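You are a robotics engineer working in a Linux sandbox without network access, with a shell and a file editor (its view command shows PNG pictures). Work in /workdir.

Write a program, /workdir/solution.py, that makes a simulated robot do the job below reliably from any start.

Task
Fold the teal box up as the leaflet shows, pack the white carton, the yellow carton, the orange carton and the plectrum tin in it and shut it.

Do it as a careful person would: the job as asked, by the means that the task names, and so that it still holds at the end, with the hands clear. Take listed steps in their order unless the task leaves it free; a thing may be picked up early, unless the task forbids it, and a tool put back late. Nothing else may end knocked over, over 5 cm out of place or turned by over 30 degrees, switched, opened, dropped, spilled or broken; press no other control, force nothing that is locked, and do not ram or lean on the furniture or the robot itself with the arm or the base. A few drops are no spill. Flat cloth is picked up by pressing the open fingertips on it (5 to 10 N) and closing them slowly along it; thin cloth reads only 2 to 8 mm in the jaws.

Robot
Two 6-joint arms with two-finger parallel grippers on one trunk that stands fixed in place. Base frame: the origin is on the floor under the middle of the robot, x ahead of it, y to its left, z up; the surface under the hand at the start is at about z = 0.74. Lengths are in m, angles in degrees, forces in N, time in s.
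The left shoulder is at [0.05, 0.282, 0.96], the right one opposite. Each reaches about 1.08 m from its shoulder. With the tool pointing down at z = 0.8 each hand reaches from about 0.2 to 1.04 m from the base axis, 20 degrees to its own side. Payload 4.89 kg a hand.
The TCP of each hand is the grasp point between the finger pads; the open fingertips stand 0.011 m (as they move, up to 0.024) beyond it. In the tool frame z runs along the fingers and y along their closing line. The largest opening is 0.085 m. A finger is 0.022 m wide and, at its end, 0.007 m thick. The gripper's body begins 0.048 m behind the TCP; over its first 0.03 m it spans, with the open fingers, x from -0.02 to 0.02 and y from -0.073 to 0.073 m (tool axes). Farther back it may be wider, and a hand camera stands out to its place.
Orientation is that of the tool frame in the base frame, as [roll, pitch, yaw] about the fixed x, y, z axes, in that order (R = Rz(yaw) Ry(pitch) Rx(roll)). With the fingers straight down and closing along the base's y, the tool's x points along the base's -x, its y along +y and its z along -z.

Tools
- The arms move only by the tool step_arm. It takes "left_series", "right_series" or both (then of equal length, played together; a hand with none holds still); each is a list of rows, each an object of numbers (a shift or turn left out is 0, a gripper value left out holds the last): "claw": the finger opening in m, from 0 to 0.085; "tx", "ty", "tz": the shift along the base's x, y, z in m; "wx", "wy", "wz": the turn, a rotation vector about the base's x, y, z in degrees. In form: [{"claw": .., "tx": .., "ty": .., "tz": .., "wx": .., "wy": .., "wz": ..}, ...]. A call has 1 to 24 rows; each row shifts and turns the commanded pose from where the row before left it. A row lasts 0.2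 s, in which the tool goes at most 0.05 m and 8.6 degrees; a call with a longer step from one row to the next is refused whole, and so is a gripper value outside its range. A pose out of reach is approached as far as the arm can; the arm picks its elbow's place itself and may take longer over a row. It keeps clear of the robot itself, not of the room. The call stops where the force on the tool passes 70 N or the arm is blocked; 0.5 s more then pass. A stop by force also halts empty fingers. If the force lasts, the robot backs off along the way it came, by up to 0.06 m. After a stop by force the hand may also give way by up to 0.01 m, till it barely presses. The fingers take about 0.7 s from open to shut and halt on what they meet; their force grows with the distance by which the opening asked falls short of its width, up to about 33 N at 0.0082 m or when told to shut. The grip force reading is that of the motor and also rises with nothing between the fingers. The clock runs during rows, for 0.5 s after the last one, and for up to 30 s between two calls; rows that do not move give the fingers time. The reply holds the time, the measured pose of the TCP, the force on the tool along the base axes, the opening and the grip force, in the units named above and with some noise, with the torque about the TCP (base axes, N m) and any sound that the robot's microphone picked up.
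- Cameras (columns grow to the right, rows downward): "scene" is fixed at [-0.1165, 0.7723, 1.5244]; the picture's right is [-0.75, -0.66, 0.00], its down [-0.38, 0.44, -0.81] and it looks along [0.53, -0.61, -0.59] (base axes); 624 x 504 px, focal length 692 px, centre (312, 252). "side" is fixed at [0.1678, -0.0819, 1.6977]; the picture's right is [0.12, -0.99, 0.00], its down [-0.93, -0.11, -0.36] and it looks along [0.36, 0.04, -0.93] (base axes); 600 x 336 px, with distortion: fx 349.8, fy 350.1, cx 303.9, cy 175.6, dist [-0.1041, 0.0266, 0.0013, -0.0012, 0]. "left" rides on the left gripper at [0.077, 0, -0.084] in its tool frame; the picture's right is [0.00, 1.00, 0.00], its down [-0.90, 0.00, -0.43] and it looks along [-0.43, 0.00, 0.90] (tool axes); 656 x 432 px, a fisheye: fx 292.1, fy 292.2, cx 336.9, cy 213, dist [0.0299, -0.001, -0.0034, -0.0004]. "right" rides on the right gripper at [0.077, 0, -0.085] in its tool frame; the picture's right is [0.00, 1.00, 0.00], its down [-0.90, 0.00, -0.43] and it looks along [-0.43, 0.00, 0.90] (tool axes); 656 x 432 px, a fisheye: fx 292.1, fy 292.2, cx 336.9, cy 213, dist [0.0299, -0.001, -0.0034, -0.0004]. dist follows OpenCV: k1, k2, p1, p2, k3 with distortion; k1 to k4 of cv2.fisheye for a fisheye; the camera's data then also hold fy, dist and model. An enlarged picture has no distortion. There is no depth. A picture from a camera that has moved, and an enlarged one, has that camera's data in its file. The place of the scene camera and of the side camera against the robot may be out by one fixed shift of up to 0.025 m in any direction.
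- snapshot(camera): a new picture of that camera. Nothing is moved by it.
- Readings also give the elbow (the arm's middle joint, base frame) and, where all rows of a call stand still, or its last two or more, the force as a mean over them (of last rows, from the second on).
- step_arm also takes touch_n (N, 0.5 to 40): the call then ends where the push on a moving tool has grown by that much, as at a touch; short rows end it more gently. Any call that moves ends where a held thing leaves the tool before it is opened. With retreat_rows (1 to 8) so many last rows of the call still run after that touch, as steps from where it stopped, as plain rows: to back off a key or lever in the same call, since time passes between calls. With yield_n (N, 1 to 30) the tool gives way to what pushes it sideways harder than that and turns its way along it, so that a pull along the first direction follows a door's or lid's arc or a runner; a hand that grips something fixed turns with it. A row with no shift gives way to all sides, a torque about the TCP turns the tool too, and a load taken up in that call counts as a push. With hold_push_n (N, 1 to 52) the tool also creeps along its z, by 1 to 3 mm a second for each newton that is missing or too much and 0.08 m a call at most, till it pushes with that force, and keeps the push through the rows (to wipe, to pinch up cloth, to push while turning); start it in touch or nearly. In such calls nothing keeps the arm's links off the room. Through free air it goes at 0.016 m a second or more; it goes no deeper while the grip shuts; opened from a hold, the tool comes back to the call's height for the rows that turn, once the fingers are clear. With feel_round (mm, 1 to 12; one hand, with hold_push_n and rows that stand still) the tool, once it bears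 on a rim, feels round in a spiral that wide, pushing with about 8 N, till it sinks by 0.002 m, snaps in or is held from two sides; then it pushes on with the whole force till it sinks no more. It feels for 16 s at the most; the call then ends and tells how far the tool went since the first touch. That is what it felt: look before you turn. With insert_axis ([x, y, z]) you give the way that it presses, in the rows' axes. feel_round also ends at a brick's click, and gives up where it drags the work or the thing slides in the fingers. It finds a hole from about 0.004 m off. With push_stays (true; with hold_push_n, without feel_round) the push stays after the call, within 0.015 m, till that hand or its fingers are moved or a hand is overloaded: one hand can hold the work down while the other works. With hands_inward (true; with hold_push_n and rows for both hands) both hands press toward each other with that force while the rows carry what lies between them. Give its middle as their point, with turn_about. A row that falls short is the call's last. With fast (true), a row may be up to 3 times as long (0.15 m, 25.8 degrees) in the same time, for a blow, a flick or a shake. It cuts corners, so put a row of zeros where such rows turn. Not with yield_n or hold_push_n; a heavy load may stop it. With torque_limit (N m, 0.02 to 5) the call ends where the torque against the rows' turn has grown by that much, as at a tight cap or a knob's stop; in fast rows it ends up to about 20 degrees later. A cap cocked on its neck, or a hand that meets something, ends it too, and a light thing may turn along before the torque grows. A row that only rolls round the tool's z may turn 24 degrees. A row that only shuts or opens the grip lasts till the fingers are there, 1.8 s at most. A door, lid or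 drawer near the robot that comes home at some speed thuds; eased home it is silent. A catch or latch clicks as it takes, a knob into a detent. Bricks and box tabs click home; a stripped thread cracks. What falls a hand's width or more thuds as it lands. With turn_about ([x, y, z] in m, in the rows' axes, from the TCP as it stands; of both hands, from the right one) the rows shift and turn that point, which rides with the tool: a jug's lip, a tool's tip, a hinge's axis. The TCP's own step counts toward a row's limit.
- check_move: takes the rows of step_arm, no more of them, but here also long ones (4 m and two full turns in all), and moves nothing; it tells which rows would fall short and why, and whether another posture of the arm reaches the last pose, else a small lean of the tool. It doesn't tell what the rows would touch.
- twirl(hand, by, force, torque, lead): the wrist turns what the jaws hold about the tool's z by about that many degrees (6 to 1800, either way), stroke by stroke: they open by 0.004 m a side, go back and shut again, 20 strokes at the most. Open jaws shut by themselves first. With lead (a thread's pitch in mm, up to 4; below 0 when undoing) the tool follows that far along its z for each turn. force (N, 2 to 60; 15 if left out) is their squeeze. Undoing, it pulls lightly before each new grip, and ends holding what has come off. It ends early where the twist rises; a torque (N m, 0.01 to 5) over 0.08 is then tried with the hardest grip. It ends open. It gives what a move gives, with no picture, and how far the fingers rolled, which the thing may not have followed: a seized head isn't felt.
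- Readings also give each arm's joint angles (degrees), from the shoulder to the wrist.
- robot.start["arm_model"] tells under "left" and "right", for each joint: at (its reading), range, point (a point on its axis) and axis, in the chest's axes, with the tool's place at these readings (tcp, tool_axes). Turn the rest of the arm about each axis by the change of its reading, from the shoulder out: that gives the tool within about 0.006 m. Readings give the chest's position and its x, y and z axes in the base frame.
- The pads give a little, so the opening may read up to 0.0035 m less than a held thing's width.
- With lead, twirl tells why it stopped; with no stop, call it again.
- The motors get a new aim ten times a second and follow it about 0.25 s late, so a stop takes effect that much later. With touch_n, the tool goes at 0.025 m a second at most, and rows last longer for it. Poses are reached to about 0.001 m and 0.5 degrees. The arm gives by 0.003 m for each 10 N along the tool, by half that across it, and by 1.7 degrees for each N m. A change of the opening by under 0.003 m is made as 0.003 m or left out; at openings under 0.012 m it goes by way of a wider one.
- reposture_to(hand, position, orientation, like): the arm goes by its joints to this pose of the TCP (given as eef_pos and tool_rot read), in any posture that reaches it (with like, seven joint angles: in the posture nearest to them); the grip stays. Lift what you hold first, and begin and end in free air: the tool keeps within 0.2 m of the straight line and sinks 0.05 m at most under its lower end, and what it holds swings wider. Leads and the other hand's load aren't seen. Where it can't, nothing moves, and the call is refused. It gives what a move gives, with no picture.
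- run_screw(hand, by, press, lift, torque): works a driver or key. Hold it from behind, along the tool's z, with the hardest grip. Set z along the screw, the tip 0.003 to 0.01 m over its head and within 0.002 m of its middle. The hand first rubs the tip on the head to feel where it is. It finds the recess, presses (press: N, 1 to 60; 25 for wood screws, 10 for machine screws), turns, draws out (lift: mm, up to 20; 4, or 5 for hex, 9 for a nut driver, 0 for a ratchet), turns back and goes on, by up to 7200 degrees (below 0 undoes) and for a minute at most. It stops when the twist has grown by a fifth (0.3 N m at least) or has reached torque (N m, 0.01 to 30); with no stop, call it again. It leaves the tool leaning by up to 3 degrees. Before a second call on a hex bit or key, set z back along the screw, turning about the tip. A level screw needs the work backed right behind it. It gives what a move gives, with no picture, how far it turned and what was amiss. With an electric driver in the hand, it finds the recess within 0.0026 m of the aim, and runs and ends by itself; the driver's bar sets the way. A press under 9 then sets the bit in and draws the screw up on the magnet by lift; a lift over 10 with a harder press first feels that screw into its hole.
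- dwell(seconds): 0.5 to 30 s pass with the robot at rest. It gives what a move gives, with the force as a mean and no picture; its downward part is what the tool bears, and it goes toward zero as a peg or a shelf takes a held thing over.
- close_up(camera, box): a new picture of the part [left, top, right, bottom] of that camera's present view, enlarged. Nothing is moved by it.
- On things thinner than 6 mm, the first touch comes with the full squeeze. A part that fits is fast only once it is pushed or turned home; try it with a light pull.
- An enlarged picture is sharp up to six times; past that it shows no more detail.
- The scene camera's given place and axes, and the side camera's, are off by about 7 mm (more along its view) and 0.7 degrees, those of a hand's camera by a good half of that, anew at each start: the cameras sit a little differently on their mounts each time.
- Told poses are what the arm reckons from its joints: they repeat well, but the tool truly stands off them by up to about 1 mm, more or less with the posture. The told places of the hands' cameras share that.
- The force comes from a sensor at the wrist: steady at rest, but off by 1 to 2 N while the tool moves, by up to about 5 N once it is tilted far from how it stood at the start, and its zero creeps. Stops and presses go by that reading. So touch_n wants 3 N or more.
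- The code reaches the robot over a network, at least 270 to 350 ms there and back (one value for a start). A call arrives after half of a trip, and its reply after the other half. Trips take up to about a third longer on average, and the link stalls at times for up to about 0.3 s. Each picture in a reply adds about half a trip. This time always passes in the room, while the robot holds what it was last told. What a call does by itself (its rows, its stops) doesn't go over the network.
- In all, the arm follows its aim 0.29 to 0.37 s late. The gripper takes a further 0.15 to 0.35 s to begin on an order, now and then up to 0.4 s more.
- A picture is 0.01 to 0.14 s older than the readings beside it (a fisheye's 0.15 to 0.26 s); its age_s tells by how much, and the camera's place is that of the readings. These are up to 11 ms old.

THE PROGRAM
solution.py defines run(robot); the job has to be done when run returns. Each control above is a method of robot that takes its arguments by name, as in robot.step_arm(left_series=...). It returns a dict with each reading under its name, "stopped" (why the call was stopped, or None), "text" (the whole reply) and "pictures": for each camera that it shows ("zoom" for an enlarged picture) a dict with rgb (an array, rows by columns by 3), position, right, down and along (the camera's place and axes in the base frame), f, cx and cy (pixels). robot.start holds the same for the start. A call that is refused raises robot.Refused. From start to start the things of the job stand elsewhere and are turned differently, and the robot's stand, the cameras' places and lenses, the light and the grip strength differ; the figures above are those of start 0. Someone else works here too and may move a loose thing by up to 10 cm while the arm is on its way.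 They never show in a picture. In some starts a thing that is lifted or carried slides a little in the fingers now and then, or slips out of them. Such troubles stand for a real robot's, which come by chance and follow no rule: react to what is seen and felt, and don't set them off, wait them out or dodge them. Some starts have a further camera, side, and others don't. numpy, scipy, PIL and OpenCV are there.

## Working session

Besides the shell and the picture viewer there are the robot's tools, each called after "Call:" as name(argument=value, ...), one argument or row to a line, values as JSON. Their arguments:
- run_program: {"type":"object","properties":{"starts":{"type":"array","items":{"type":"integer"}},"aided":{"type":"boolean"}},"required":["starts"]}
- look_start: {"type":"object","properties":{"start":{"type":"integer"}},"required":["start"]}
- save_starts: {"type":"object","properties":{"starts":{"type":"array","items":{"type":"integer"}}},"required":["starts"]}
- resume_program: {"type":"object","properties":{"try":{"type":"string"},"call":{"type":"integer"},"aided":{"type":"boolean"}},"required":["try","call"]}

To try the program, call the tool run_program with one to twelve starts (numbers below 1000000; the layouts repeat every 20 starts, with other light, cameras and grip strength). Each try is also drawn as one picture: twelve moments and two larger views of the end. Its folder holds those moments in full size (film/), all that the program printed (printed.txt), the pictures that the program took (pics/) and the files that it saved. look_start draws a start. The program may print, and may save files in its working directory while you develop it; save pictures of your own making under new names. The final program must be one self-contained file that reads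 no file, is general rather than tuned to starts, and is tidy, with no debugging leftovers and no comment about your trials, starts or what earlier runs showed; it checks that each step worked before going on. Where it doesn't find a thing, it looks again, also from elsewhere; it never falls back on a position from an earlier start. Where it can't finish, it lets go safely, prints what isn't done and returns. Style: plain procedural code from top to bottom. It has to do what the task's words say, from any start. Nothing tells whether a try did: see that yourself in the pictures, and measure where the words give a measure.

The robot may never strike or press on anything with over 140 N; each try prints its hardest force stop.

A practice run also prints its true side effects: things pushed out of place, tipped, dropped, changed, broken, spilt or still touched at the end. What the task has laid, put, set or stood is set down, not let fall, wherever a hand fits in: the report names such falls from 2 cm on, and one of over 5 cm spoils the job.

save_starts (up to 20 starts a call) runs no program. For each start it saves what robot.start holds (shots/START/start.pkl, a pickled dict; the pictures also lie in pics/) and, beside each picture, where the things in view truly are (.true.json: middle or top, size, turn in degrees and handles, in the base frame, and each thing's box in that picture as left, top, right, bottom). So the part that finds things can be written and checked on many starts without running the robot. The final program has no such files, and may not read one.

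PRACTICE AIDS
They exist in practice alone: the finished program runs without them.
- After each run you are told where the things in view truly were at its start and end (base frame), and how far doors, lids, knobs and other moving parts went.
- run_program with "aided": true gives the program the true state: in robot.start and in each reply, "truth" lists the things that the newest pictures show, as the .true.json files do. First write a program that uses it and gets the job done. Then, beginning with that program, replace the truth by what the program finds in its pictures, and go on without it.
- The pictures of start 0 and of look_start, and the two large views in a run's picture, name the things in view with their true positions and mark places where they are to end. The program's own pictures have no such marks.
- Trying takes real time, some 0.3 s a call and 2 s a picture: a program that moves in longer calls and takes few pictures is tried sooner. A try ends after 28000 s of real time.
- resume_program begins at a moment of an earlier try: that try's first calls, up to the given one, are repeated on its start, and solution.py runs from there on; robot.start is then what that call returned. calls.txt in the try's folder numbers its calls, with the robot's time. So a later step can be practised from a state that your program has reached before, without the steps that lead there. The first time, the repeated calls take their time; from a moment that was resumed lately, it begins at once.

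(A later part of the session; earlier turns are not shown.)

Call:
run_program(
  starts=[0],
  aided=true,
)

```text
start 0: the program ran to its end; ended at 9 s after 7 calls; force stops 0; side effects: none; picture: runs/002_start0/film.png
truly, at the start (base frame, m): teal box middle [0.498, 0.055, 0.742], turned -99.0 degrees; white carton middle [0.418, 0.225, 0.75], turned 33.0 degrees; teal box inside top [0.5, 0.055, 0.743], turned -99.0 degrees; yellow carton middle [0.521, 0.242, 0.75], turned -2.0 degrees; orange carton middle [0.574, -0.253, 0.75], turned 80.0 degrees; plectrum tin middle [0.453, -0.338, 0.748], turned 120.0 degrees; teal box left side middle [0.516, 0.168, 0.742], turned to -0.0 degrees (shut 90.0, open 0.0); teal box left front ear middle [0.433, 0.181, 0.742], turned to -0.0 degrees (shut 90.0, open 0.0); teal box left back ear middle [0.596, 0.155, 0.742], turned to 0.0 degrees (shut 90.0, open 0.0); teal box right back ear middle [0.56, -0.07, 0.742], turned to 0.0 degrees (shut 90.0, open 0.0); teal box right side middle [0.48, -0.057, 0.742], turned to -0.0 degrees (shut 90.0, open 0.0); teal box right lid wing middle [0.641, -0.072, 0.742], turned to 0.0 degrees (shut 90.0, open 0.0); teal box front wall middle [0.417, 0.068, 0.742], turned to -0.0 degrees (shut 90.0, open 0.0); teal box wall top middle [0.392, 0.072, 0.742], turned to 0.0 degrees (shut 90.0, open 0.0); teal box right front ear middle [0.397, -0.044, 0.742], turned to -0.0 degrees (shut 90.0, open 0.0); teal box left lid wing middle [0.673, 0.132, 0.742], turned to 0.0 degrees (shut 90.0, open 0.0)
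truly, at the end (base frame, m): teal box middle [0.498, 0.055, 0.742], turned -99.0 degrees; white carton middle [0.418, 0.225, 0.75], turned 33.0 degrees; teal box inside top [0.5, 0.055, 0.743], turned -99.0 degrees; yellow carton middle [0.521, 0.242, 0.75], turned -2.0 degrees; orange carton middle [0.574, -0.253, 0.75], turned 80.0 degrees; plectrum tin middle [0.453, -0.338, 0.748], turned 120.0 degrees; teal box back wall middle [0.579, 0.043, 0.742], turned to 0.0 degrees (shut 90.0, open 0.0); teal box lid middle [0.654, 0.03, 0.742], turned to 0.0 degrees (shut 90.0, open 0.0); teal box left back ear middle [0.596, 0.155, 0.742], turned to 0.0 degrees (shut 90.0, open 0.0); teal box right back ear middle [0.56, -0.07, 0.742], turned to 0.0 degrees (shut 90.0, open 0.0); teal box left lid wing middle [0.673, 0.132, 0.742], turned to 0.0 degrees (shut 90.0, open 0.0); teal box left side middle [0.516, 0.168, 0.742], turned to -0.0 degrees (shut 90.0, open 0.0); teal box right lid wing middle [0.641, -0.072, 0.742], turned to 0.0 degrees (shut 90.0, open 0.0); teal box right side middle [0.48, -0.057, 0.742], turned to -0.0 degrees (shut 90.0, open 0.0); teal box lid flap middle [0.726, 0.019, 0.741], turned to 0.0 degrees (shut 90.0, open 0.0); teal box front wall middle [0.417, 0.068, 0.742], turned to -0.0 degrees (shut 90.0, open 0.0)
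truly, parts that move: teal box left side turns from 90 (shut) to 0 (open) degrees: -0 at the start, -0 to -0 on the way, -0 at the end; teal box left front ear turns from 90 (shut) to 0 (open) degrees: -0 at the start, -0 to -0 on the way, -0 at the end; teal box left back ear turns from 90 (shut) to 0 (open) degrees: 0 at the start, 0 to 0 on the way, 0 at the end; teal box right back ear turns from 90 (shut) to 0 (open) degrees: 0 at the start, 0 to 0 on the way, 0 at the end; teal box right side turns from 90 (shut) to 0 (open) degrees: -0 at the start, -0 to -0 on the way, -0 at the end; teal box right lid wing turns from 90 (shut) to 0 (open) degrees: 0 at the start, 0 to 0 on the way, 0 at the end; teal box front wall turns from 90 (shut) to 0 (open) degrees: -0 at the start, -0 to -0 on the way, -0 at the end; teal box wall top turns from 90 (shut) to 0 (open) degrees: 0 at the start, 0 to 0 on the way, 0 at the end
llow carton', 'centre': [0.521, 0.242, 0.75], 'size': [0.082, 0.032, 0.02], 'yaw': -2.0, 'tilt': 0, 'foot_top_z': [0.74, 0.76]}, {'name': 'orange carton', 'centre': [0.574, -0.253, 0.75], 'size': [0.082, 0.032, 0.02], 'yaw': 80.0, 'tilt': 0, 'foot_top_z': [0.74, 0.76]}, {'name': 'plectrum tin', 'centre': [0.453, -0.338, 0.748], 'size': [0.048, 0.048, 0.016], 'yaw': 120.0, 'tilt': 0, 'foot_top_z': [0.74, 0.756]}, {'name': 'teal box left side', 'centre': [0.516, 0.168, 0.742], 'moves': 'turns', 'axis': [0.99, -0.16, 0.0], 'pivot': [0.513, 0.146, 0.742], 'now': -0.0, 'shut_open': [90.0, 0.0]}, {'name': 'teal box left front ear', 'centre': [0.433, 0.181, 0.742], 'handles': [[0.41, 0.176, 0.742]], 'moves': 'turns', 'axis': [0.16, 0.99, 0.0], 'pivot': [0.461, 0.178, 0.742], 'now': -0.0, 'shut_open': [90.0, 0.0]}, {'name': 'teal box left back ear', 'centre':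 [0.596, 0.155, 0.742], 'handles': [[0.614, 0.143, 0.742]], 'moves': 'turns', 'axis': [-0.16, -0.99, 0.0], 'pivot': [0.571, 0.16, 0.742], 'now': 0.0, 'shut_open': [90.0, 0.0]}, {'name': 'teal box right back ear', 'centre': [0.56, -0.07, 0.742], 'handles': [[0.58, -0.069, 0.742]], 'moves': 'turns', 'axis': [-0.16, -0.99, 0.0], 'pivot': [0.535, -0.067, 0.742], 'now': 0.0, 'shut_open': [90.0, 0.0]}, {'name': 'teal box right side', 'centre': [0.48, -0.057, 0.742], 'moves': 'turns', 'axis': [-0.99, 0.16, 0.0], 'pivot': [0.484, -0.035, 0.742], 'now': -0.0, 'shut_open': [90.0, 0.0]}, {'name': 'teal box right lid wing', 'centre': [0.641, -0.072, 0.742], 'handles': [[0.649, -0.086, 0.741]], 'moves': 'turns', 'axis': [-0.99, 0.16, 0.0], 'pivot': [0.641, -0.055, 0.742], 'now': 0.0, 'shut_open': [90.0, 0.0]}, {'name': 'teal box front wall', 'centre': [0.417, 0.068, 0.742], 'moves': 'turns', 'axis': [0.16, 0.99, 0.0], 'pivot': [0.44, 0.065, 0.742], 'now': -0.0, 'shut_open': [90.0, 0.0]}, {'name': 'teal box wall top', 'centre': [0.392, 0.072, 0.742], 'moves': 'turns', 'axis': [0.16, 0.99, 0.0], 'pivot': [0.395, 0.072, 0.742], 'now': 0.0, 'shut_open': [90.0, 0.0]}, {'name': 'teal box right front ear', 'centre': [0.397, -0.044, 0.742], 'handles': [[0.376, -0.036, 0.742]], 'moves': 'turns', 'axis': [0.16, 0.99, 0.0], 'pivot': [0.425, -0.049, 0.742], 'now': -0.0, 'shut_open': [90.0, 0.0]}, {'name': 'teal box left lid wing', 'centre': [0.673, 0.132, 0.742], 'handles': [[0.686, 0.143, 0.741]], 'moves': 'turns', 'axis': [0.99, -0.16, 0.0], 'pivot': [0.668, 0.116, 0.742], 'now': 0.0, 'shut_open': [90.0, 0.0]}]
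['Refused', 'start']
```

```bash
cd /workdir; ls -R runs; cut -c1-700 runs/002_start0/printed.txt; cat runs/002_start0/calls.txt
```

```text
runs:
002_start0

runs/002_start0:
calls.txt
film
film.png
pics
printed.txt
solution.py

runs/002_start0/film:
00_0s.png
01_0s.png
02_0s.png
03_8s.png
04_8s.png
05_8s.png
06_8s.png
07_8s.png
08_8s.png
09_9s.png
10_9s.png
11_9s.png

runs/002_start0/pics:
000_left.json
000_left.png
000_right.json
000_right.png
000_scene.json
000_scene.png
000_side.json
000_side.png
001_zoom.json
001_zoom.png
002_zoom.json
002_zoom.png
004_zoom.json
004_zoom.png
007_right.json
007_right.png
008_zoom.json
008_zoom.png
dict_keys(['stopped', 'text', '3.14 times; it has an f, cx and cy of its own', 'truth', 'pictures']) 3.14 times; it has an f, cx and cy of its own
{'position': array([ 0.1678, -0.0819,  1.6977]), 'right': array([ 0.1228, -0.9924,  0.    ]), 'down': array([-0.9254, -0.1145, -0.3613]), 'along': array([ 0.3586,  0.0444, -0.9325]), 'f': 1096.7, 'cx': 279.2, 'cy': 570.1, 'age_s': 0.037} (332, 600, 3)
t: 3.9
left_eef_pos: [0.5008, 0.4129, 1.066]
left_tool_rot: [180.0, 0.0, 180.0]
left_ft_force: [-0.2, -0.4, 0.2]
left_mean force: [-0.35, 0.25, 0.27]
left_ft_torque: [0.05, -0.03, -0.01]
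left_opening: 0.0851
left_gripper_force: 0.0
left_joint angles: [-16.8, -8.9, 0.0, 109.4, 100.6, 90.0, -16.8]
left_elbow: [-0.0011, 0.394, 1.3803]
right_eef_pos: [0.5248, -0.1967, 1.0735]
right_tool_rot: [180.0, 0.0, -180.0]
right_ft_force: [0.1, 0.0, 0.0]
right_mean force: [-0.01, 0.0, 0.06]
right_ft_torque: [0.01, 0.01, 0.0]
right_opening: 0.0851
right_gripper_force: 0.1
right_joint angles: [10.6, 1.6, 0.0, 98.6, 100.2, 89.9, 10.5]
right_elbow: [0.071, -0.4107, 1.385]
left joints allow a turn about the tool's z of: [150.0, -190.0]
chest position: [0.0, -0.0001, 0.9599]
chest axes: [[1.0, 0.0, 0.0], [0.0, 1.0, 0.0], [0.0, 0.0, 1.0]] dict_keys([])
t: 7.8
left_eef_pos: [0.5008, 0.4131, 1.066]
left_tool_rot: [180.0, 0.0, 180.0]
left_ft_force: [0.0, -0.4, 0.4]
left_mean force: [-0.14, -0.12, 0.36]
left_ft_torque: [0.06, -0.01, -0.01]
left_opening: 0.0851
left_gripper_force: 0.1
left_joint angles: [-16.8, -8.9, 0.0, 109.4, 100.6, 90.0, -16.8]
left_elbow: [-0.0011, 0.394, 1.3803]
right_eef_pos: [0.5745, 0.0532, 1.073]
right_tool_rot: [180.0, 50.0, -179.8]
right_ft_force: [0.4, 1.0, -1.1]
right_mean force: [0.77, 1.46, -0.79]
right_ft_torque: [-0.13, 0.0, -0.2]
right_opening: 0.0851
right_gripper_force: 0.1
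right_joint angles: [41.7, 20.2, 0.0, 100.0, 161.9, 120.5, 29.6]
right_elbow: [0.1651, -0.3169, 1.359]
right joints allow a turn about the tool's z of: [140.0, -200.0]
chest position: [0.0, 0.0, 0.9599]
chest axes: [[1.0, 0.0, 0.0], [0.0, 1.0, 0.0], [0.0, 0.0, 1.0]]
[{'name': 'teal box', 'centre': [0.498, 0.055, 0.742], 'size': [0.183, 0.118, 0.003], 'yaw': -99.0, 'tilt': 0, 'foot_top_z': [0.74, 0.743]}, {'name': 'white carton', 'centre': [0.418, 0.225, 0.75], 'size': [0.082, 0.032, 0.02], 'yaw': 33.0, 'tilt': 0, 'foot_top_z': [0.74, 0.76]}, {'name': 'teal box inside', 'top': [0.5, 0.055, 0.743], 'size': [0.156, 0.081], 'yaw': -99.0}, {'name': 'yellow carton', 'centre': [0.521, 0.242, 0.75], 'size': [0.082, 0.032, 0.02], 'yaw': -2.0, 'tilt': 0, 'foot_top_z': [0.74, 0.76]}, {'name': 'orange carton', 'centre': [0.574, -0.253, 0.75], 'size': [0.082, 0.032, 0.02], 'yaw': 80.0, 'tilt': 0, 'foot_top_z': [0.74, 0.76]}, {'name': 'plectrum tin', 'centre': [0.453
['Refused', 'start']
1 0.2 s close_up
2 0.8 s close_up
3 3.9 s step_arm
4 4.3 s close_up
5 7.8 s step_arm
6 8.2 s snapshot
7 8.7 s close_up
```

View /workdir/runs/002_start0/pics/008_zoom.png

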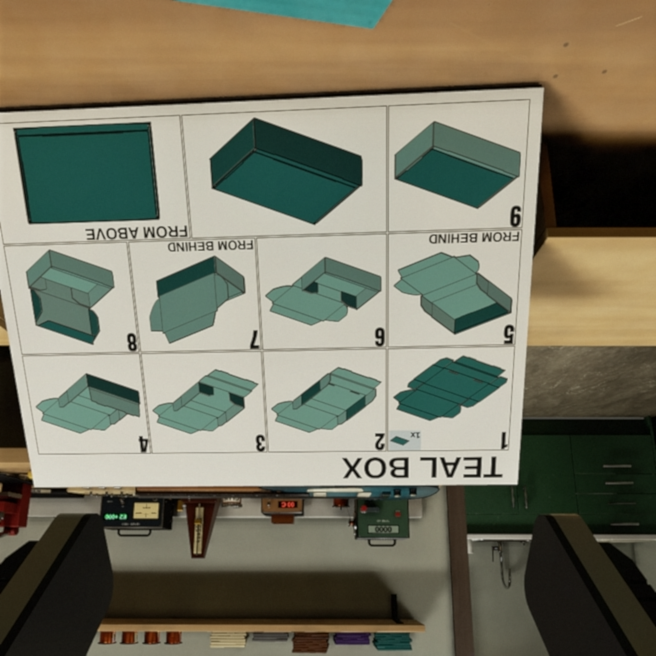

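View /workdir/runs/002_start0/pics/004_zoom.png

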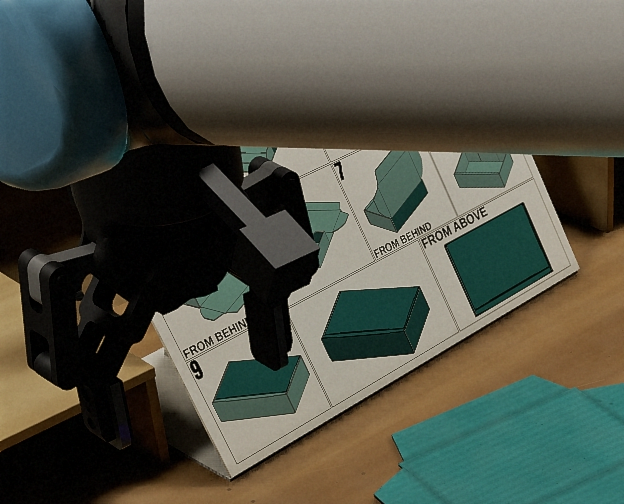

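View /workdir/runs/002_start0/pics/002_zoom.png

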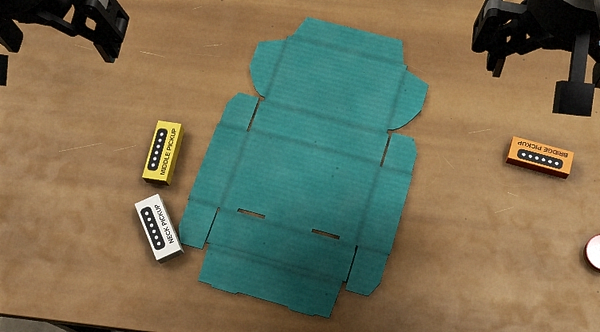

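View /workdir/runs/002_start0/film.png

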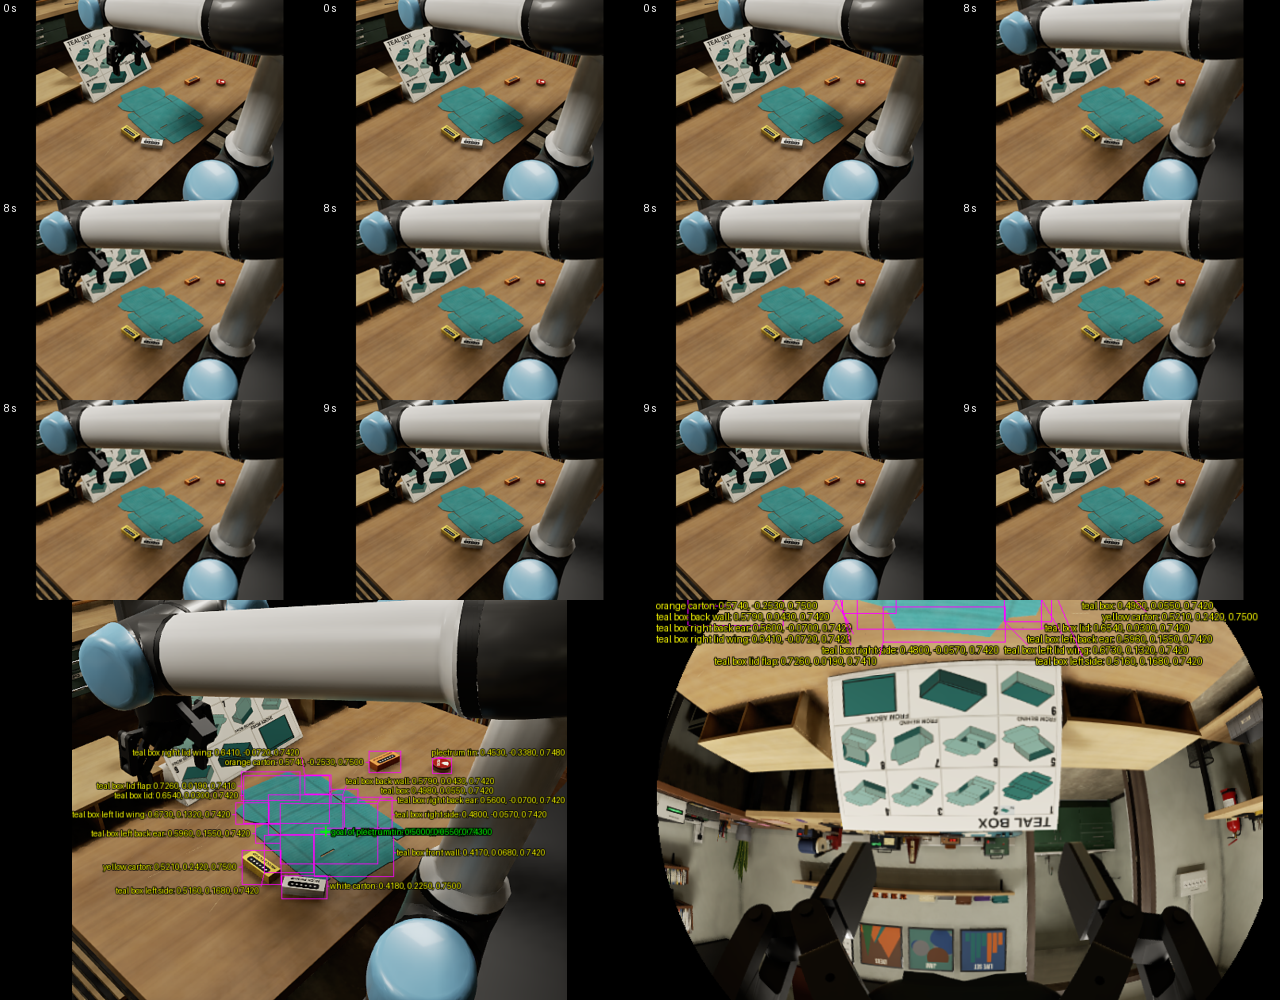

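```bash
cd /workdir; cat > solution.py <<'EOF'
import numpy as np, json
from PIL import Image
def run(robot):
    r = robot.step_arm(left_series=[{"ty":0.02}]*8+[{}]*2)
    r = robot.step_arm(right_series=[{"ty":0.025,"wy":-3.5,"tx":0.013,"tz":-0.01}]*10+[{}]*2)
    r = robot.snapshot(camera="right")
    for box in ([130,70,340,200],[330,70,540,200],[130,170,340,300],[330,170,540,300]):
        r = robot.close_up(camera="right", box=box)
    r = robot.step_arm(right_series=[{"wy":6.05,"tx":-0.005,"tz":0.0}]*10+[{}]*2)
    print(r["text"])
    r = robot.snapshot(camera="right")
    r = robot.close_up(camera="right", box=[180,20,500,340])
EOF
```

```text
(no output)
```

Call:
run_program(
  starts=[0],
)

```text
start 0: the program ran to its end; ended at 13 s after 10 calls; force stops 0; side effects: none; picture: runs/003_start0/film.png
truly, at the start (base frame, m): teal box middle [0.498, 0.055, 0.742], turned -99.0 degrees; white carton middle [0.418, 0.225, 0.75], turned 33.0 degrees; teal box inside top [0.5, 0.055, 0.743], turned -99.0 degrees; yellow carton middle [0.521, 0.242, 0.75], turned -2.0 degrees; orange carton middle [0.574, -0.253, 0.75], turned 80.0 degrees; plectrum tin middle [0.453, -0.338, 0.748], turned 120.0 degrees; teal box left side middle [0.516, 0.168, 0.742], turned to -0.0 degrees (shut 90.0, open 0.0); teal box left front ear middle [0.433, 0.181, 0.742], turned to -0.0 degrees (shut 90.0, open 0.0); teal box left back ear middle [0.596, 0.155, 0.742], turned to 0.0 degrees (shut 90.0, open 0.0); teal box right back ear middle [0.56, -0.07, 0.742], turned to 0.0 degrees (shut 90.0, open 0.0); teal box right side middle [0.48, -0.057, 0.742], turned to -0.0 degrees (shut 90.0, open 0.0); teal box right lid wing middle [0.641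, -0.072, 0.742], turned to 0.0 degrees (shut 90.0, open 0.0); teal box front wall middle [0.417, 0.068, 0.742], turned to -0.0 degrees (shut 90.0, open 0.0); teal box wall top middle [0.392, 0.072, 0.742], turned to 0.0 degrees (shut 90.0, open 0.0); teal box right front ear middle [0.397, -0.044, 0.742], turned to -0.0 degrees (shut 90.0, open 0.0); teal box left lid wing middle [0.673, 0.132, 0.742], turned to 0.0 degrees (shut 90.0, open 0.0)
truly, at the end (base frame, m): teal box middle [0.498, 0.055, 0.742], turned -99.0 degrees; white carton middle [0.418, 0.225, 0.75], turned 33.0 degrees; teal box inside top [0.5, 0.055, 0.743], turned -99.0 degrees; yellow carton middle [0.521, 0.242, 0.75], turned -2.0 degrees; orange carton middle [0.574, -0.253, 0.75], turned 80.0 degrees; plectrum tin middle [0.453, -0.338, 0.748], turned 120.0 degrees; teal box back wall middle [0.579, 0.043, 0.742], turned to 0.0 degrees (shut 90.0, open 0.0); teal box lid middle [0.654, 0.03, 0.742], turned to 0.0 degrees (shut 90.0, open 0.0); teal box left back ear middle [0.596, 0.155, 0.742], turned to 0.0 degrees (shut 90.0, open 0.0); teal box left lid wing middle [0.673, 0.132, 0.742], turned to 0.0 degrees (shut 90.0, open 0.0); teal box lid flap middle [0.726, 0.019, 0.741], turned to 0.0 degrees (shut 90.0, open 0.0); teal box right lid wing middle [0.641, -0.072, 0.742], turned to 0.0 degrees (shut 90.0, open 0.0); teal box right back ear middle [0.56, -0.07, 0.742], turned to 0.0 degrees (shut 90.0, open 0.0); teal box left side middle [0.516, 0.168, 0.742], turned to -0.0 degrees (shut 90.0, open 0.0); teal box right side middle [0.48, -0.057, 0.742], turned to -0.0 degrees (shut 90.0, open 0.0); teal box front wall middle [0.417, 0.068, 0.742], turned to -0.0 degrees (shut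 90.0, open 0.0)
truly, parts that move: teal box left side turns from 90 (shut) to 0 (open) degrees: -0 at the start, -0 to -0 on the way, -0 at the end; teal box left front ear turns from 90 (shut) to 0 (open) degrees: -0 at the start, -0 to -0 on the way, -0 at the end; teal box left back ear turns from 90 (shut) to 0 (open) degrees: 0 at the start, 0 to 0 on the way, 0 at the end; teal box right back ear turns from 90 (shut) to 0 (open) degrees: 0 at the start, 0 to 0 on the way, 0 at the end; teal box right side turns from 90 (shut) to 0 (open) degrees: -0 at the start, -0 to -0 on the way, -0 at the end; teal box right lid wing turns from 90 (shut) to 0 (open) degrees: 0 at the start, 0 to 0 on the way, 0 at the end; teal box front wall turns from 90 (shut) to 0 (open) degrees: -0 at the start, -0 to -0 on the way, -0 at the end; teal box wall top turns from 90 (shut) to 0 (open) degrees: 0 at the start, 0 to 0 on the way, 0 at the end
t: 12.2
left_eef_pos: [0.5007, 0.4129, 1.0664]
left_tool_rot: [180.0, 0.0, 180.0]
left_ft_force: [-0.8, 0.2, 0.3]
left_mean force: [-0.7, 0.33, 0.24]
left_ft_torque: [-0.03, -0.11, -0.01]
left_opening: 0.0851
left_gripper_force: 0.0
left_joint angles: [-16.8, -8.9, 0.0, 109.4, 100.5, 90.0, -16.8]
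left_elbow: [-0.0011, 0.394, 1.3803]
right_eef_pos: [0.6044, 0.0531, 0.9735]
right_tool_rot: [-179.9, -25.4, -179.9]
right_ft_force: [-0.7, -0.1, 1.2]
right_mean force: [-0.93, -0.15, 1.16]
right_ft_torque: [-0.07, -0.25, 0.03]
right_opening: 0.0851
right_gripper_force: 0.1
right_joint angles: [26.5, 46.4, 0.0, 46.7, 70.1, 79.0, 24.2]
right_elbow: [0.332, -0.2761, 1.2529]
right joints allow a turn about the tool's z of: [150.0, -200.0]
chest position: [0.0001, -0.0001, 0.9599]
chest axes: [[1.0, 0.0, -0.0001], [0.0, 1.0, 0.0], [0.0001, 0.0, 1.0]]
```

```bash
cd /workdir; ls runs/003_start0/pics; python3 -c "
from PIL import Image
import glob
fs=sorted(glob.glob('runs/003_start0/pics/*zoom.png'))[:4]
ims=[Image.open(f).rotate(180) for f in fs]
print([i.size for i in ims])
m=Image.new('RGB',(1320,900))
m.paste(ims[3],(0,0));m.paste(ims[2],(660,0));m.paste(ims[1],(0,450));m.paste(ims[0],(660,450))
m.save('/tmp/m.png')
"
```

```text
000_left.json
000_left.png
000_right.json
000_right.png
000_scene.json
000_scene.png
000_side.json
000_side.png
004_right.json
004_right.png
005_zoom.json
005_zoom.png
006_zoom.json
006_zoom.png
007_zoom.json
007_zoom.png
008_zoom.json
008_zoom.png
011_right.json
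011_right.png
012_zoom.json
012_zoom.png
[(656, 656), (656, 656), (656, 656), (656, 656)]
```

View /tmp/m.png

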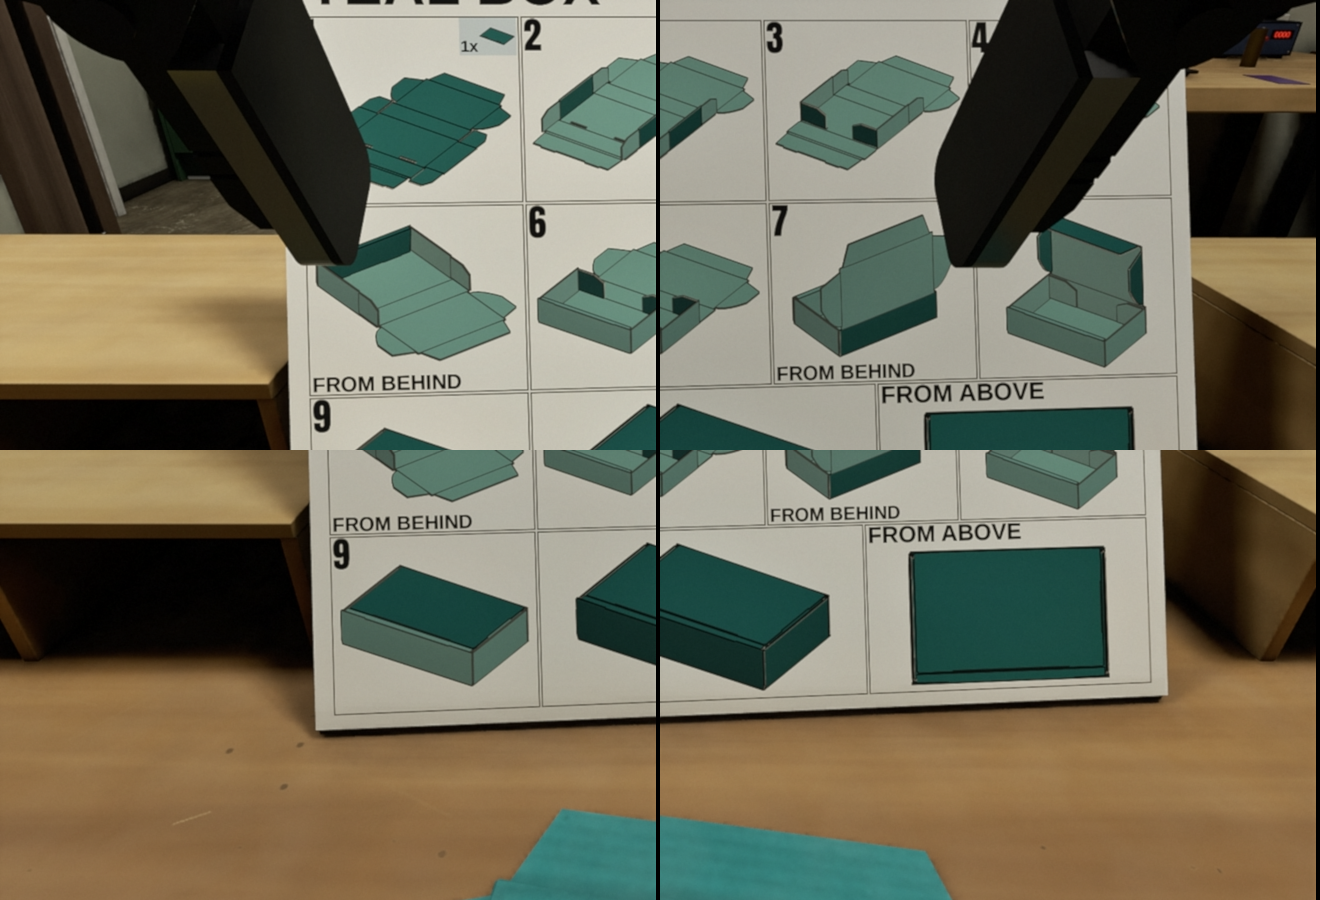

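```bash
mkdir -p /workdir/dev; cd /workdir; cat > dev/util.py <<'EOF'
import numpy as np, json, cv2, glob, pickle
from PIL import Image
def load(png):
    c=json.load(open(png[:-4]+'.json'))
    for k in ('position','right','down','along','dist'):
        if k in c: c[k]=np.array(c[k],float)
    c['rgb']=np.array(Image.open(png).convert('RGB'))
    return c
def project(c,P):
    P=np.asarray(P,float); d=P-c['position']
    x=d@c['right']; y=d@c['down']; z=d@c['along']
    fy=c.get('fy',c['f'])
    m=c.get('model')
    if m=='fisheye':
        r=np.hypot(x,y)+1e-12; th=np.arctan2(r,z); k=c['dist']
        td=th*(1+k[0]*th**2+k[1]*th**4+k[2]*th**6+k[3]*th**8)
        u=x/r*td; v=y/r*td
    else:
        u=x/z; v=y/z
        if m=='radial':
            k1,k2,p1,p2,k3=c['dist']; r2=u*u+v*v; g=1+k1*r2+k2*r2**2+k3*r2**3
            u,v=u*g+2*p1*u*v+p2*(r2+2*u*u), v*g+p1*(r2+2*v*v)+2*p2*u*v
    return np.stack([c['cx']+c['f']*u,c['cy']+fy*v],-1)
def ortho(c,origin,yaw,xr,yr,res,z):
    xs=np.arange(xr[0],xr[1],res); ys=np.arange(yr[1],yr[0],-res)
    X,Y=np.meshgrid(xs,ys); a=np.radians(yaw)
    P=np.stack([origin[0]+X*np.cos(a)-Y*np.sin(a),origin[1]+X*np.sin(a)+Y*np.cos(a),np.full_like(X,z)],-1)
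    uv=project(c,P).astype(np.float32)
    return cv2.remap(c['rgb'],uv[...,0],uv[...,1],cv2.INTER_CUBIC)
EOF
python3 -c "
import sys; sys.path.insert(0,'dev')
from util import *
c=load('runs/003_start0/pics/012_zoom.png')
print({k:v for k,v in c.items() if k!='rgb'})
res=0.0004
im=ortho(c,(0.498,0.055),-99,(-0.18,0.18),(-0.2,0.28),res,0.743)
im=np.ascontiguousarray(im)
for x in np.arange(-0.16,0.17,0.02):
    u=int(round((x+0.18)/res)); cv2.line(im,(u,0),(u,8),(255,255,255),1); cv2.putText(im,'%d'%round(x*1000),(u-12,20),0,0.35,(255,255,255))
for y in np.arange(-0.18,0.27,0.02):
    v=int(round((0.28-y)/res)); cv2.line(im,(0,v),(8,v),(255,255,255),1); cv2.putText(im,'%d'%round(y*1000),(10,v+4),0,0.35,(255,255,255))
Image.fromarray(im).save('/tmp/m.png')
"
python3 - <<'EOF'
import json,glob,numpy as np
acc={}
for i in range(20):
    d={}
    for f in glob.glob(f'/workdir/shots/{i}/pics/*.true.json'):
        for t in json.load(open(f))['things']: d[t['name']]=t
    b=d['teal box']; c=np.array(b['centre']); a=np.radians(b['yaw'])
    R=np.array([[np.cos(a),np.sin(a),0],[-np.sin(a),np.cos(a),0],[0,0,1]])
    for n,t in d.items():
        if n.startswith('teal box '):
            for k in ('centre','pivot','top'):
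                if k in t: acc.setdefault((n,k),[]).append(R@(np.array(t[k])-c))
            if 'axis' in t: acc.setdefault((n,'axis'),[]).append(R@np.array(t['axis'])/1000)
            if 'handles' in t: acc.setdefault((n,'handle'),[]).append(R@(np.array(t['handles'][0])-c))
            if 'shut_open' in t: acc.setdefault((n,'so'),[]).append(np.array(t['shut_open'])/1000)
for k in sorted(acc): print(k,np.round(np.mean(acc[k],0)*1000,1),len(acc[k]))
EOF
```

```text
{'position': array([0.5713, 0.0532, 1.0819]), 'right': array([-0.0026,  1.    , -0.0024]), 'down': array([1.    , 0.0026, 0.0013]), 'along': array([ 0.0013, -0.0024, -1.    ]), 'f': 458.9, 'cx': 319.8, 'cy': 408.4, 'age_s': 0.229}
('teal box back wall', 'axis') [1. 0. 0.] 14
('teal box back wall', 'centre') [-0.1 81.8  0. ] 14
('teal box back wall', 'pivot') [-0.1 59.1  0. ] 14
('teal box back wall', 'so') [90.  0.] 14
('teal box front wall', 'axis') [-1. -0.  0.] 13
('teal box front wall', 'centre') [  0.2 -81.7   0. ] 13
('teal box front wall', 'pivot') [  0.  -59.2   0. ] 13
('teal box front wall', 'so') [90.  0.] 13
('teal box inner wall', 'axis') [-1. -0.  0.] 10
('teal box inner wall', 'centre') [ 1.000e-01 -1.329e+02  0.000e+00] 10
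('teal box inner wall', 'handle') [   0.2 -147.3    0. ] 10
('teal box inner wall', 'pivot') [   0.2 -110.9    0. ] 10
('teal box inner wall', 'so') [90.  0.] 10
('teal box inside', 'top') [-0.1  1.7  1.9] 20
('teal box left back ear', 'axis') [ 1. -0.  0.] 19
('teal box left back ear', 'centre') [-114.2   81.     0. ] 19
('teal box left back ear', 'handle') [-104.8  100.2    0. ] 19
('teal box left back ear', 'pivot') [-114.7   55.7    0. ] 19
('teal box left back ear', 'so') [90.  0.] 19
('teal box left front ear', 'axis') [-1. -0.  0.] 15
('teal box left front ear', 'centre') [-114.1  -84.4    0. ] 15
('teal box left front ear', 'handle') [-104.9 -106.6    0. ] 15
('teal box left front ear', 'pivot') [-114.8  -56.     0. ] 15
('teal box left front ear', 'so') [90.  0.] 15
('teal box left lid wing', 'axis') [0. 1. 0.] 14
('teal box left lid wing', 'centre') [-103.6  160.8    0. ] 14
('teal box left lid wing', 'handle') [-1.161e+02  1.711e+02 -1.000e-01] 14
('teal box left lid wing', 'pivot') [-87.1 158.1   0. ] 14
('teal box left lid wing', 'so') [90.  0.] 14
('teal box left side', 'axis') [-0.  1.  0.] 18
('teal box left side', 'centre') [-1.143e+02 -1.000e-01  0.000e+00] 18
('teal box left side', 'pivot') [-91.6   0.    0. ] 18
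('teal box left side', 'so') [90.  0.] 18
('teal box lid', 'axis') [1. 0. 0.] 10
('teal box lid', 'centre') [ -0.3 158.2   0. ] 10
('teal box lid', 'pivot') [-1.00e-01  1.04e+02  0.00e+00] 10
('teal box lid', 'so') [90.  0.] 10
('teal box lid flap', 'axis') [ 1. -0.  0.] 6
('teal box lid flap', 'centre') [ 7.000e-01  2.301e+02 -2.000e-01] 6
('teal box lid flap', 'handle') [ 8.000e-01  2.412e+02 -2.000e-01] 6
('teal box lid flap', 'pivot') [ 5.00e-01  2.12e+02 -2.00e-01] 6
('teal box lid flap', 'so') [90.  0.] 6
('teal box right back ear', 'axis') [1. 0. 0.] 17
('teal box right back ear', 'centre') [113.7  81.2   0. ] 17
('teal box right back ear', 'handle') [109.7 100.4   0. ] 17
('teal box right back ear', 'pivot') [114.7  55.9   0. ] 17
('teal box right back ear', 'so') [90.  0.] 17
('teal box right front ear', 'axis') [-1. -0.  0.] 14
('teal box right front ear', 'centre') [114.2 -84.    0. ] 14
('teal box right front ear', 'handle') [ 110.1 -106.3    0. ] 14
('teal box right front ear', 'pivot') [114.9 -55.6   0. ] 14
('teal box right front ear', 'so') [90.  0.] 14
('teal box right lid wing', 'axis') [-0. -1.  0.] 16
('teal box right lid wing', 'centre') [103.4 160.9   0. ] 16
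('teal box right lid wing', 'handle') [ 1.160e+02  1.712e+02 -1.000e-01] 16
('teal box right lid wing', 'pivot') [ 87.  158.2   0. ] 16
('teal box right lid wing', 'so') [90.  0.] 16
('teal box right side', 'axis') [ 0. -1.  0.] 17
('teal box right side', 'centre') [1.141e+02 1.000e-01 0.000e+00] 17
('teal box right side', 'pivot') [91.5  0.1  0. ] 17
('teal box right side', 'so') [90.  0.] 17
('teal box wall top', 'axis') [-1. -0.  0.] 13
('teal box wall top', 'centre') [   0.2 -107.6    0. ] 13
('teal box wall top', 'pivot') [   0.2 -104.2    0. ] 13
('teal box wall top', 'so') [90.  0.] 13
```

View /tmp/m.png

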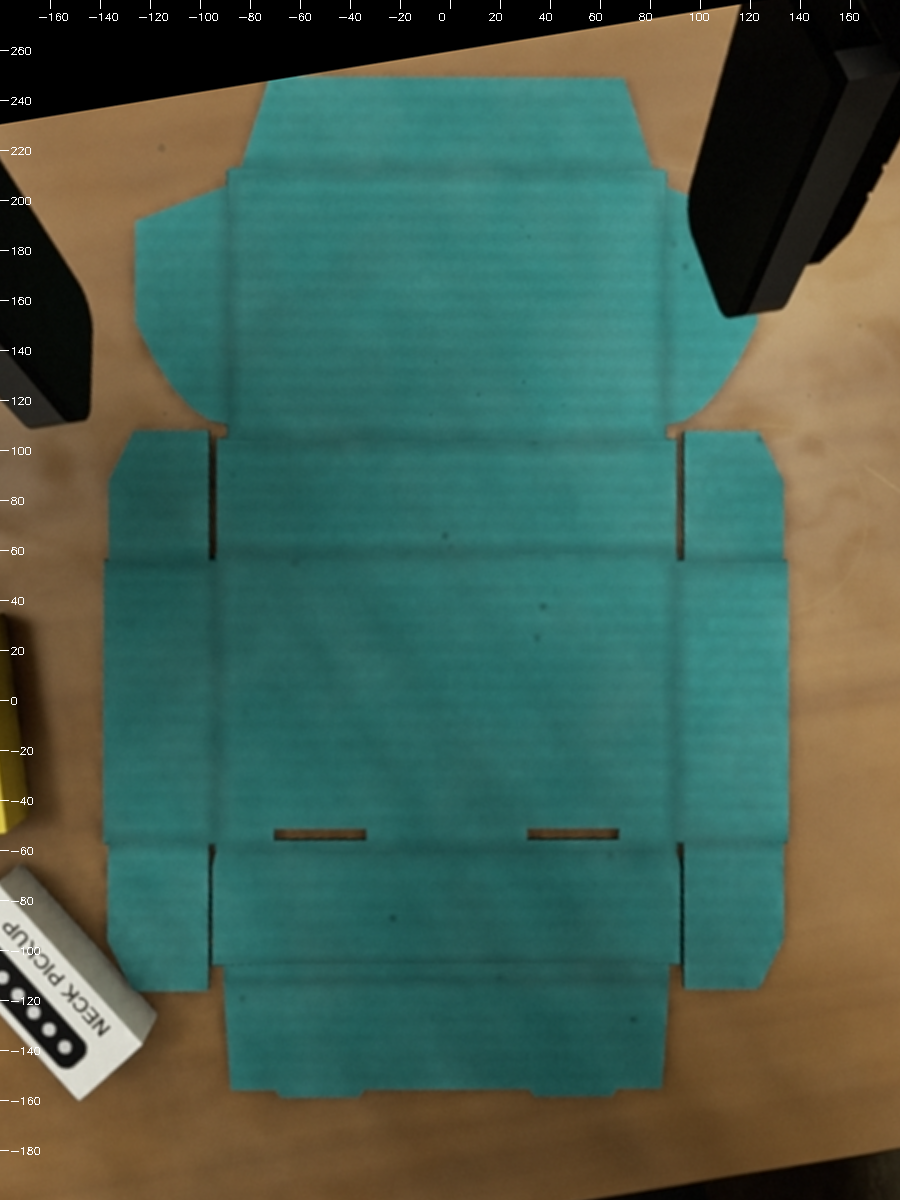

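```bash
cd /workdir; cat > dev/lib0.py <<'EOF'
import numpy as np, json
from scipy.spatial.transform import Rotation as Rot, Slerp
np.set_printoptions(precision=4, suppress=True, linewidth=200)
G = {}
HANDS = ("left", "right")
TIP = 0.024
def take(r):
    if "left_eef_pos" in r: G["r"] = r
    return r
def meas(h):
    r = G["r"]
    return np.array(r[h + "_eef_pos"], float), Rot.from_euler("xyz", r[h + "_tool_rot"], degrees=True)
def init(robot):
    G["robot"] = robot; take(robot.start)
    if "r" not in G: take(robot.dwell(seconds=0.5))
    G["cmd"] = {h: meas(h) for h in HANDS}
def sync(h): G["cmd"][h] = meas(h)
def show(tag="", hands=HANDS):
    r = G["r"]
    s = f"[{tag}] t={r['t']}"
    for h in hands:
        p, R = meas(h)
        s += f" | {h[0]} tip {1000*(p+R.apply([0,0,TIP]))} err {np.round(1000*(p-G['cmd'][h][0]),1)} F {r.get(h+'_mean force', r[h+'_ft_force'])} o {r[h+'_opening']}"
    if r["stopped"]: s += " STOP " + str(r["stopped"])
    for k in r:
        if "sound" in k or "hear" in k: s += f" {k}={r[k]}"
    print(s)
def tool(yaw=0, lean=0, lean_dir=0):
    """fingers down; yaw turns about z; the body leans by lean degrees toward the direction lean_dir"""
    R = Rot.from_euler("z", yaw, degrees=True) * Rot.from_euler("xyz", [180, 0, 180], degrees=True)
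    a = np.radians(lean_dir)
    return Rot.from_rotvec(np.radians(lean) * np.array([-np.sin(a), np.cos(a), 0])) * R
def at(p, R, off=(0, 0, TIP)):
    return np.array(p, float) - R.apply(off), R
def play(paths, claw=None, step=0.04, turn=8.0, still=0, **kw):
    """paths: hand -> list of poses, all of equal length"""
    n = len(next(iter(paths.values())))
    cur = {h: G["cmd"][h] for h in paths}
    rows = {h: [] for h in paths}
    for i in range(n):
        k = 1
        for h in paths:
            p, R = paths[h][i]
            k = max(k, int(np.ceil(np.linalg.norm(p - cur[h][0]) / step)), int(np.ceil(np.degrees((R * cur[h][1].inv()).magnitude()) / turn)))
        for h in paths:
            p, R = paths[h][i]
            d = (p - cur[h][0]) / k; w = (R * cur[h][1].inv()).as_rotvec(degrees=True) / k
            rows[h] += [dict(tx=d[0], ty=d[1], tz=d[2], wx=w[0], wy=w[1], wz=w[2]) for _ in range(k)]
            cur[h] = (p, R)
    for h in paths:
        rows[h] = [{k: float(v) for k, v in r.items()} for r in rows[h]] + [{} for _ in range(still)]
        if claw and h in claw: rows[h][0]["claw"] = claw[h]
    m = len(next(iter(rows.values())))
    for i in range(0, m, 24):
        r = take(G["robot"].step_arm(**{h + "_series": rows[h][i:i + 24] for h in rows}, **kw))
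        if r["stopped"]:
            for h in paths: sync(h)
            return r
    G["cmd"].update(cur)
    return r
def rel(h, d, **kw):
    p, R = G["cmd"][h]
    return play({h: [(p + np.array(d), R)]}, **kw)
def truth(cam="side", tag=""):
    r = G["robot"].snapshot(camera=cam)
    return angles(r, tag)
def angles(r, tag=""):
    T = {t["name"]: t for t in r.get("truth", [])}
    b = T.get("teal box")
    print(f"<{tag}>", (b["centre"], b["yaw"], b["tilt"]) if b else None, {n[9:]: t["now"] for n, t in T.items() if "now" in t})
    return T
def zoom(cam, P, half, tag=""):
    c = G["robot"].start["pictures"][cam] if cam not in G.get("cams", {}) else G["cams"][cam]
    d = np.array(P) - c["position"]; z = d @ c["along"]
    u = c["cx"] + c["f"] * (d @ c["right"]) / z; v = c["cy"] + c["f"] * (d @ c["down"]) / z
    s = half * c["f"] / z; H, W = c["rgb"].shape[:2]
    r = G["robot"].close_up(camera=cam, box=[int(max(0, u - s)), int(max(0, v - s * H / W)), int(min(W, u + s)), int(min(H, v + s * H / W))])
    return angles(r, tag)
EOF
cat > dev/e1.py <<'EOF'
def run(robot):
    init(robot)
    C = np.array([0.5446, 0.079, 0.74])
    RL = tool(0, 25, 90); RR = tool(0, 0, 0)
    play({"left": [at(C + [0, 0.03, 0.03], RL)], "right": [at(C + [0, -0.150, 0.02], RR)]}, claw={"left": 0, "right": 0}, still=2); show("above")
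    print(G["r"]["text"])
    r = rel("left", [0, 0, -0.04], touch_n=8, step=0.004); show("left touch"); print(r["text"])
    r = rel("right", [0, 0, -0.03], touch_n=3, step=0.002); show("right touch")
    rel("right", [0, 0, 0], still=3); show("still")
    for i in range(4):
        rel("right", [0, 0, 0.0005], still=3); show("up")
    zoom("scene", C + [0, -0.13, 0.02], 0.06, "a")
    zoom("side", C + [0, -0.05, 0.02], 0.2, "a")
    robot.snapshot(camera="left")
    robot.snapshot(camera="right")
EOF
cat dev/lib0.py dev/e1.py > solution.py
```

```text
(no output)
```

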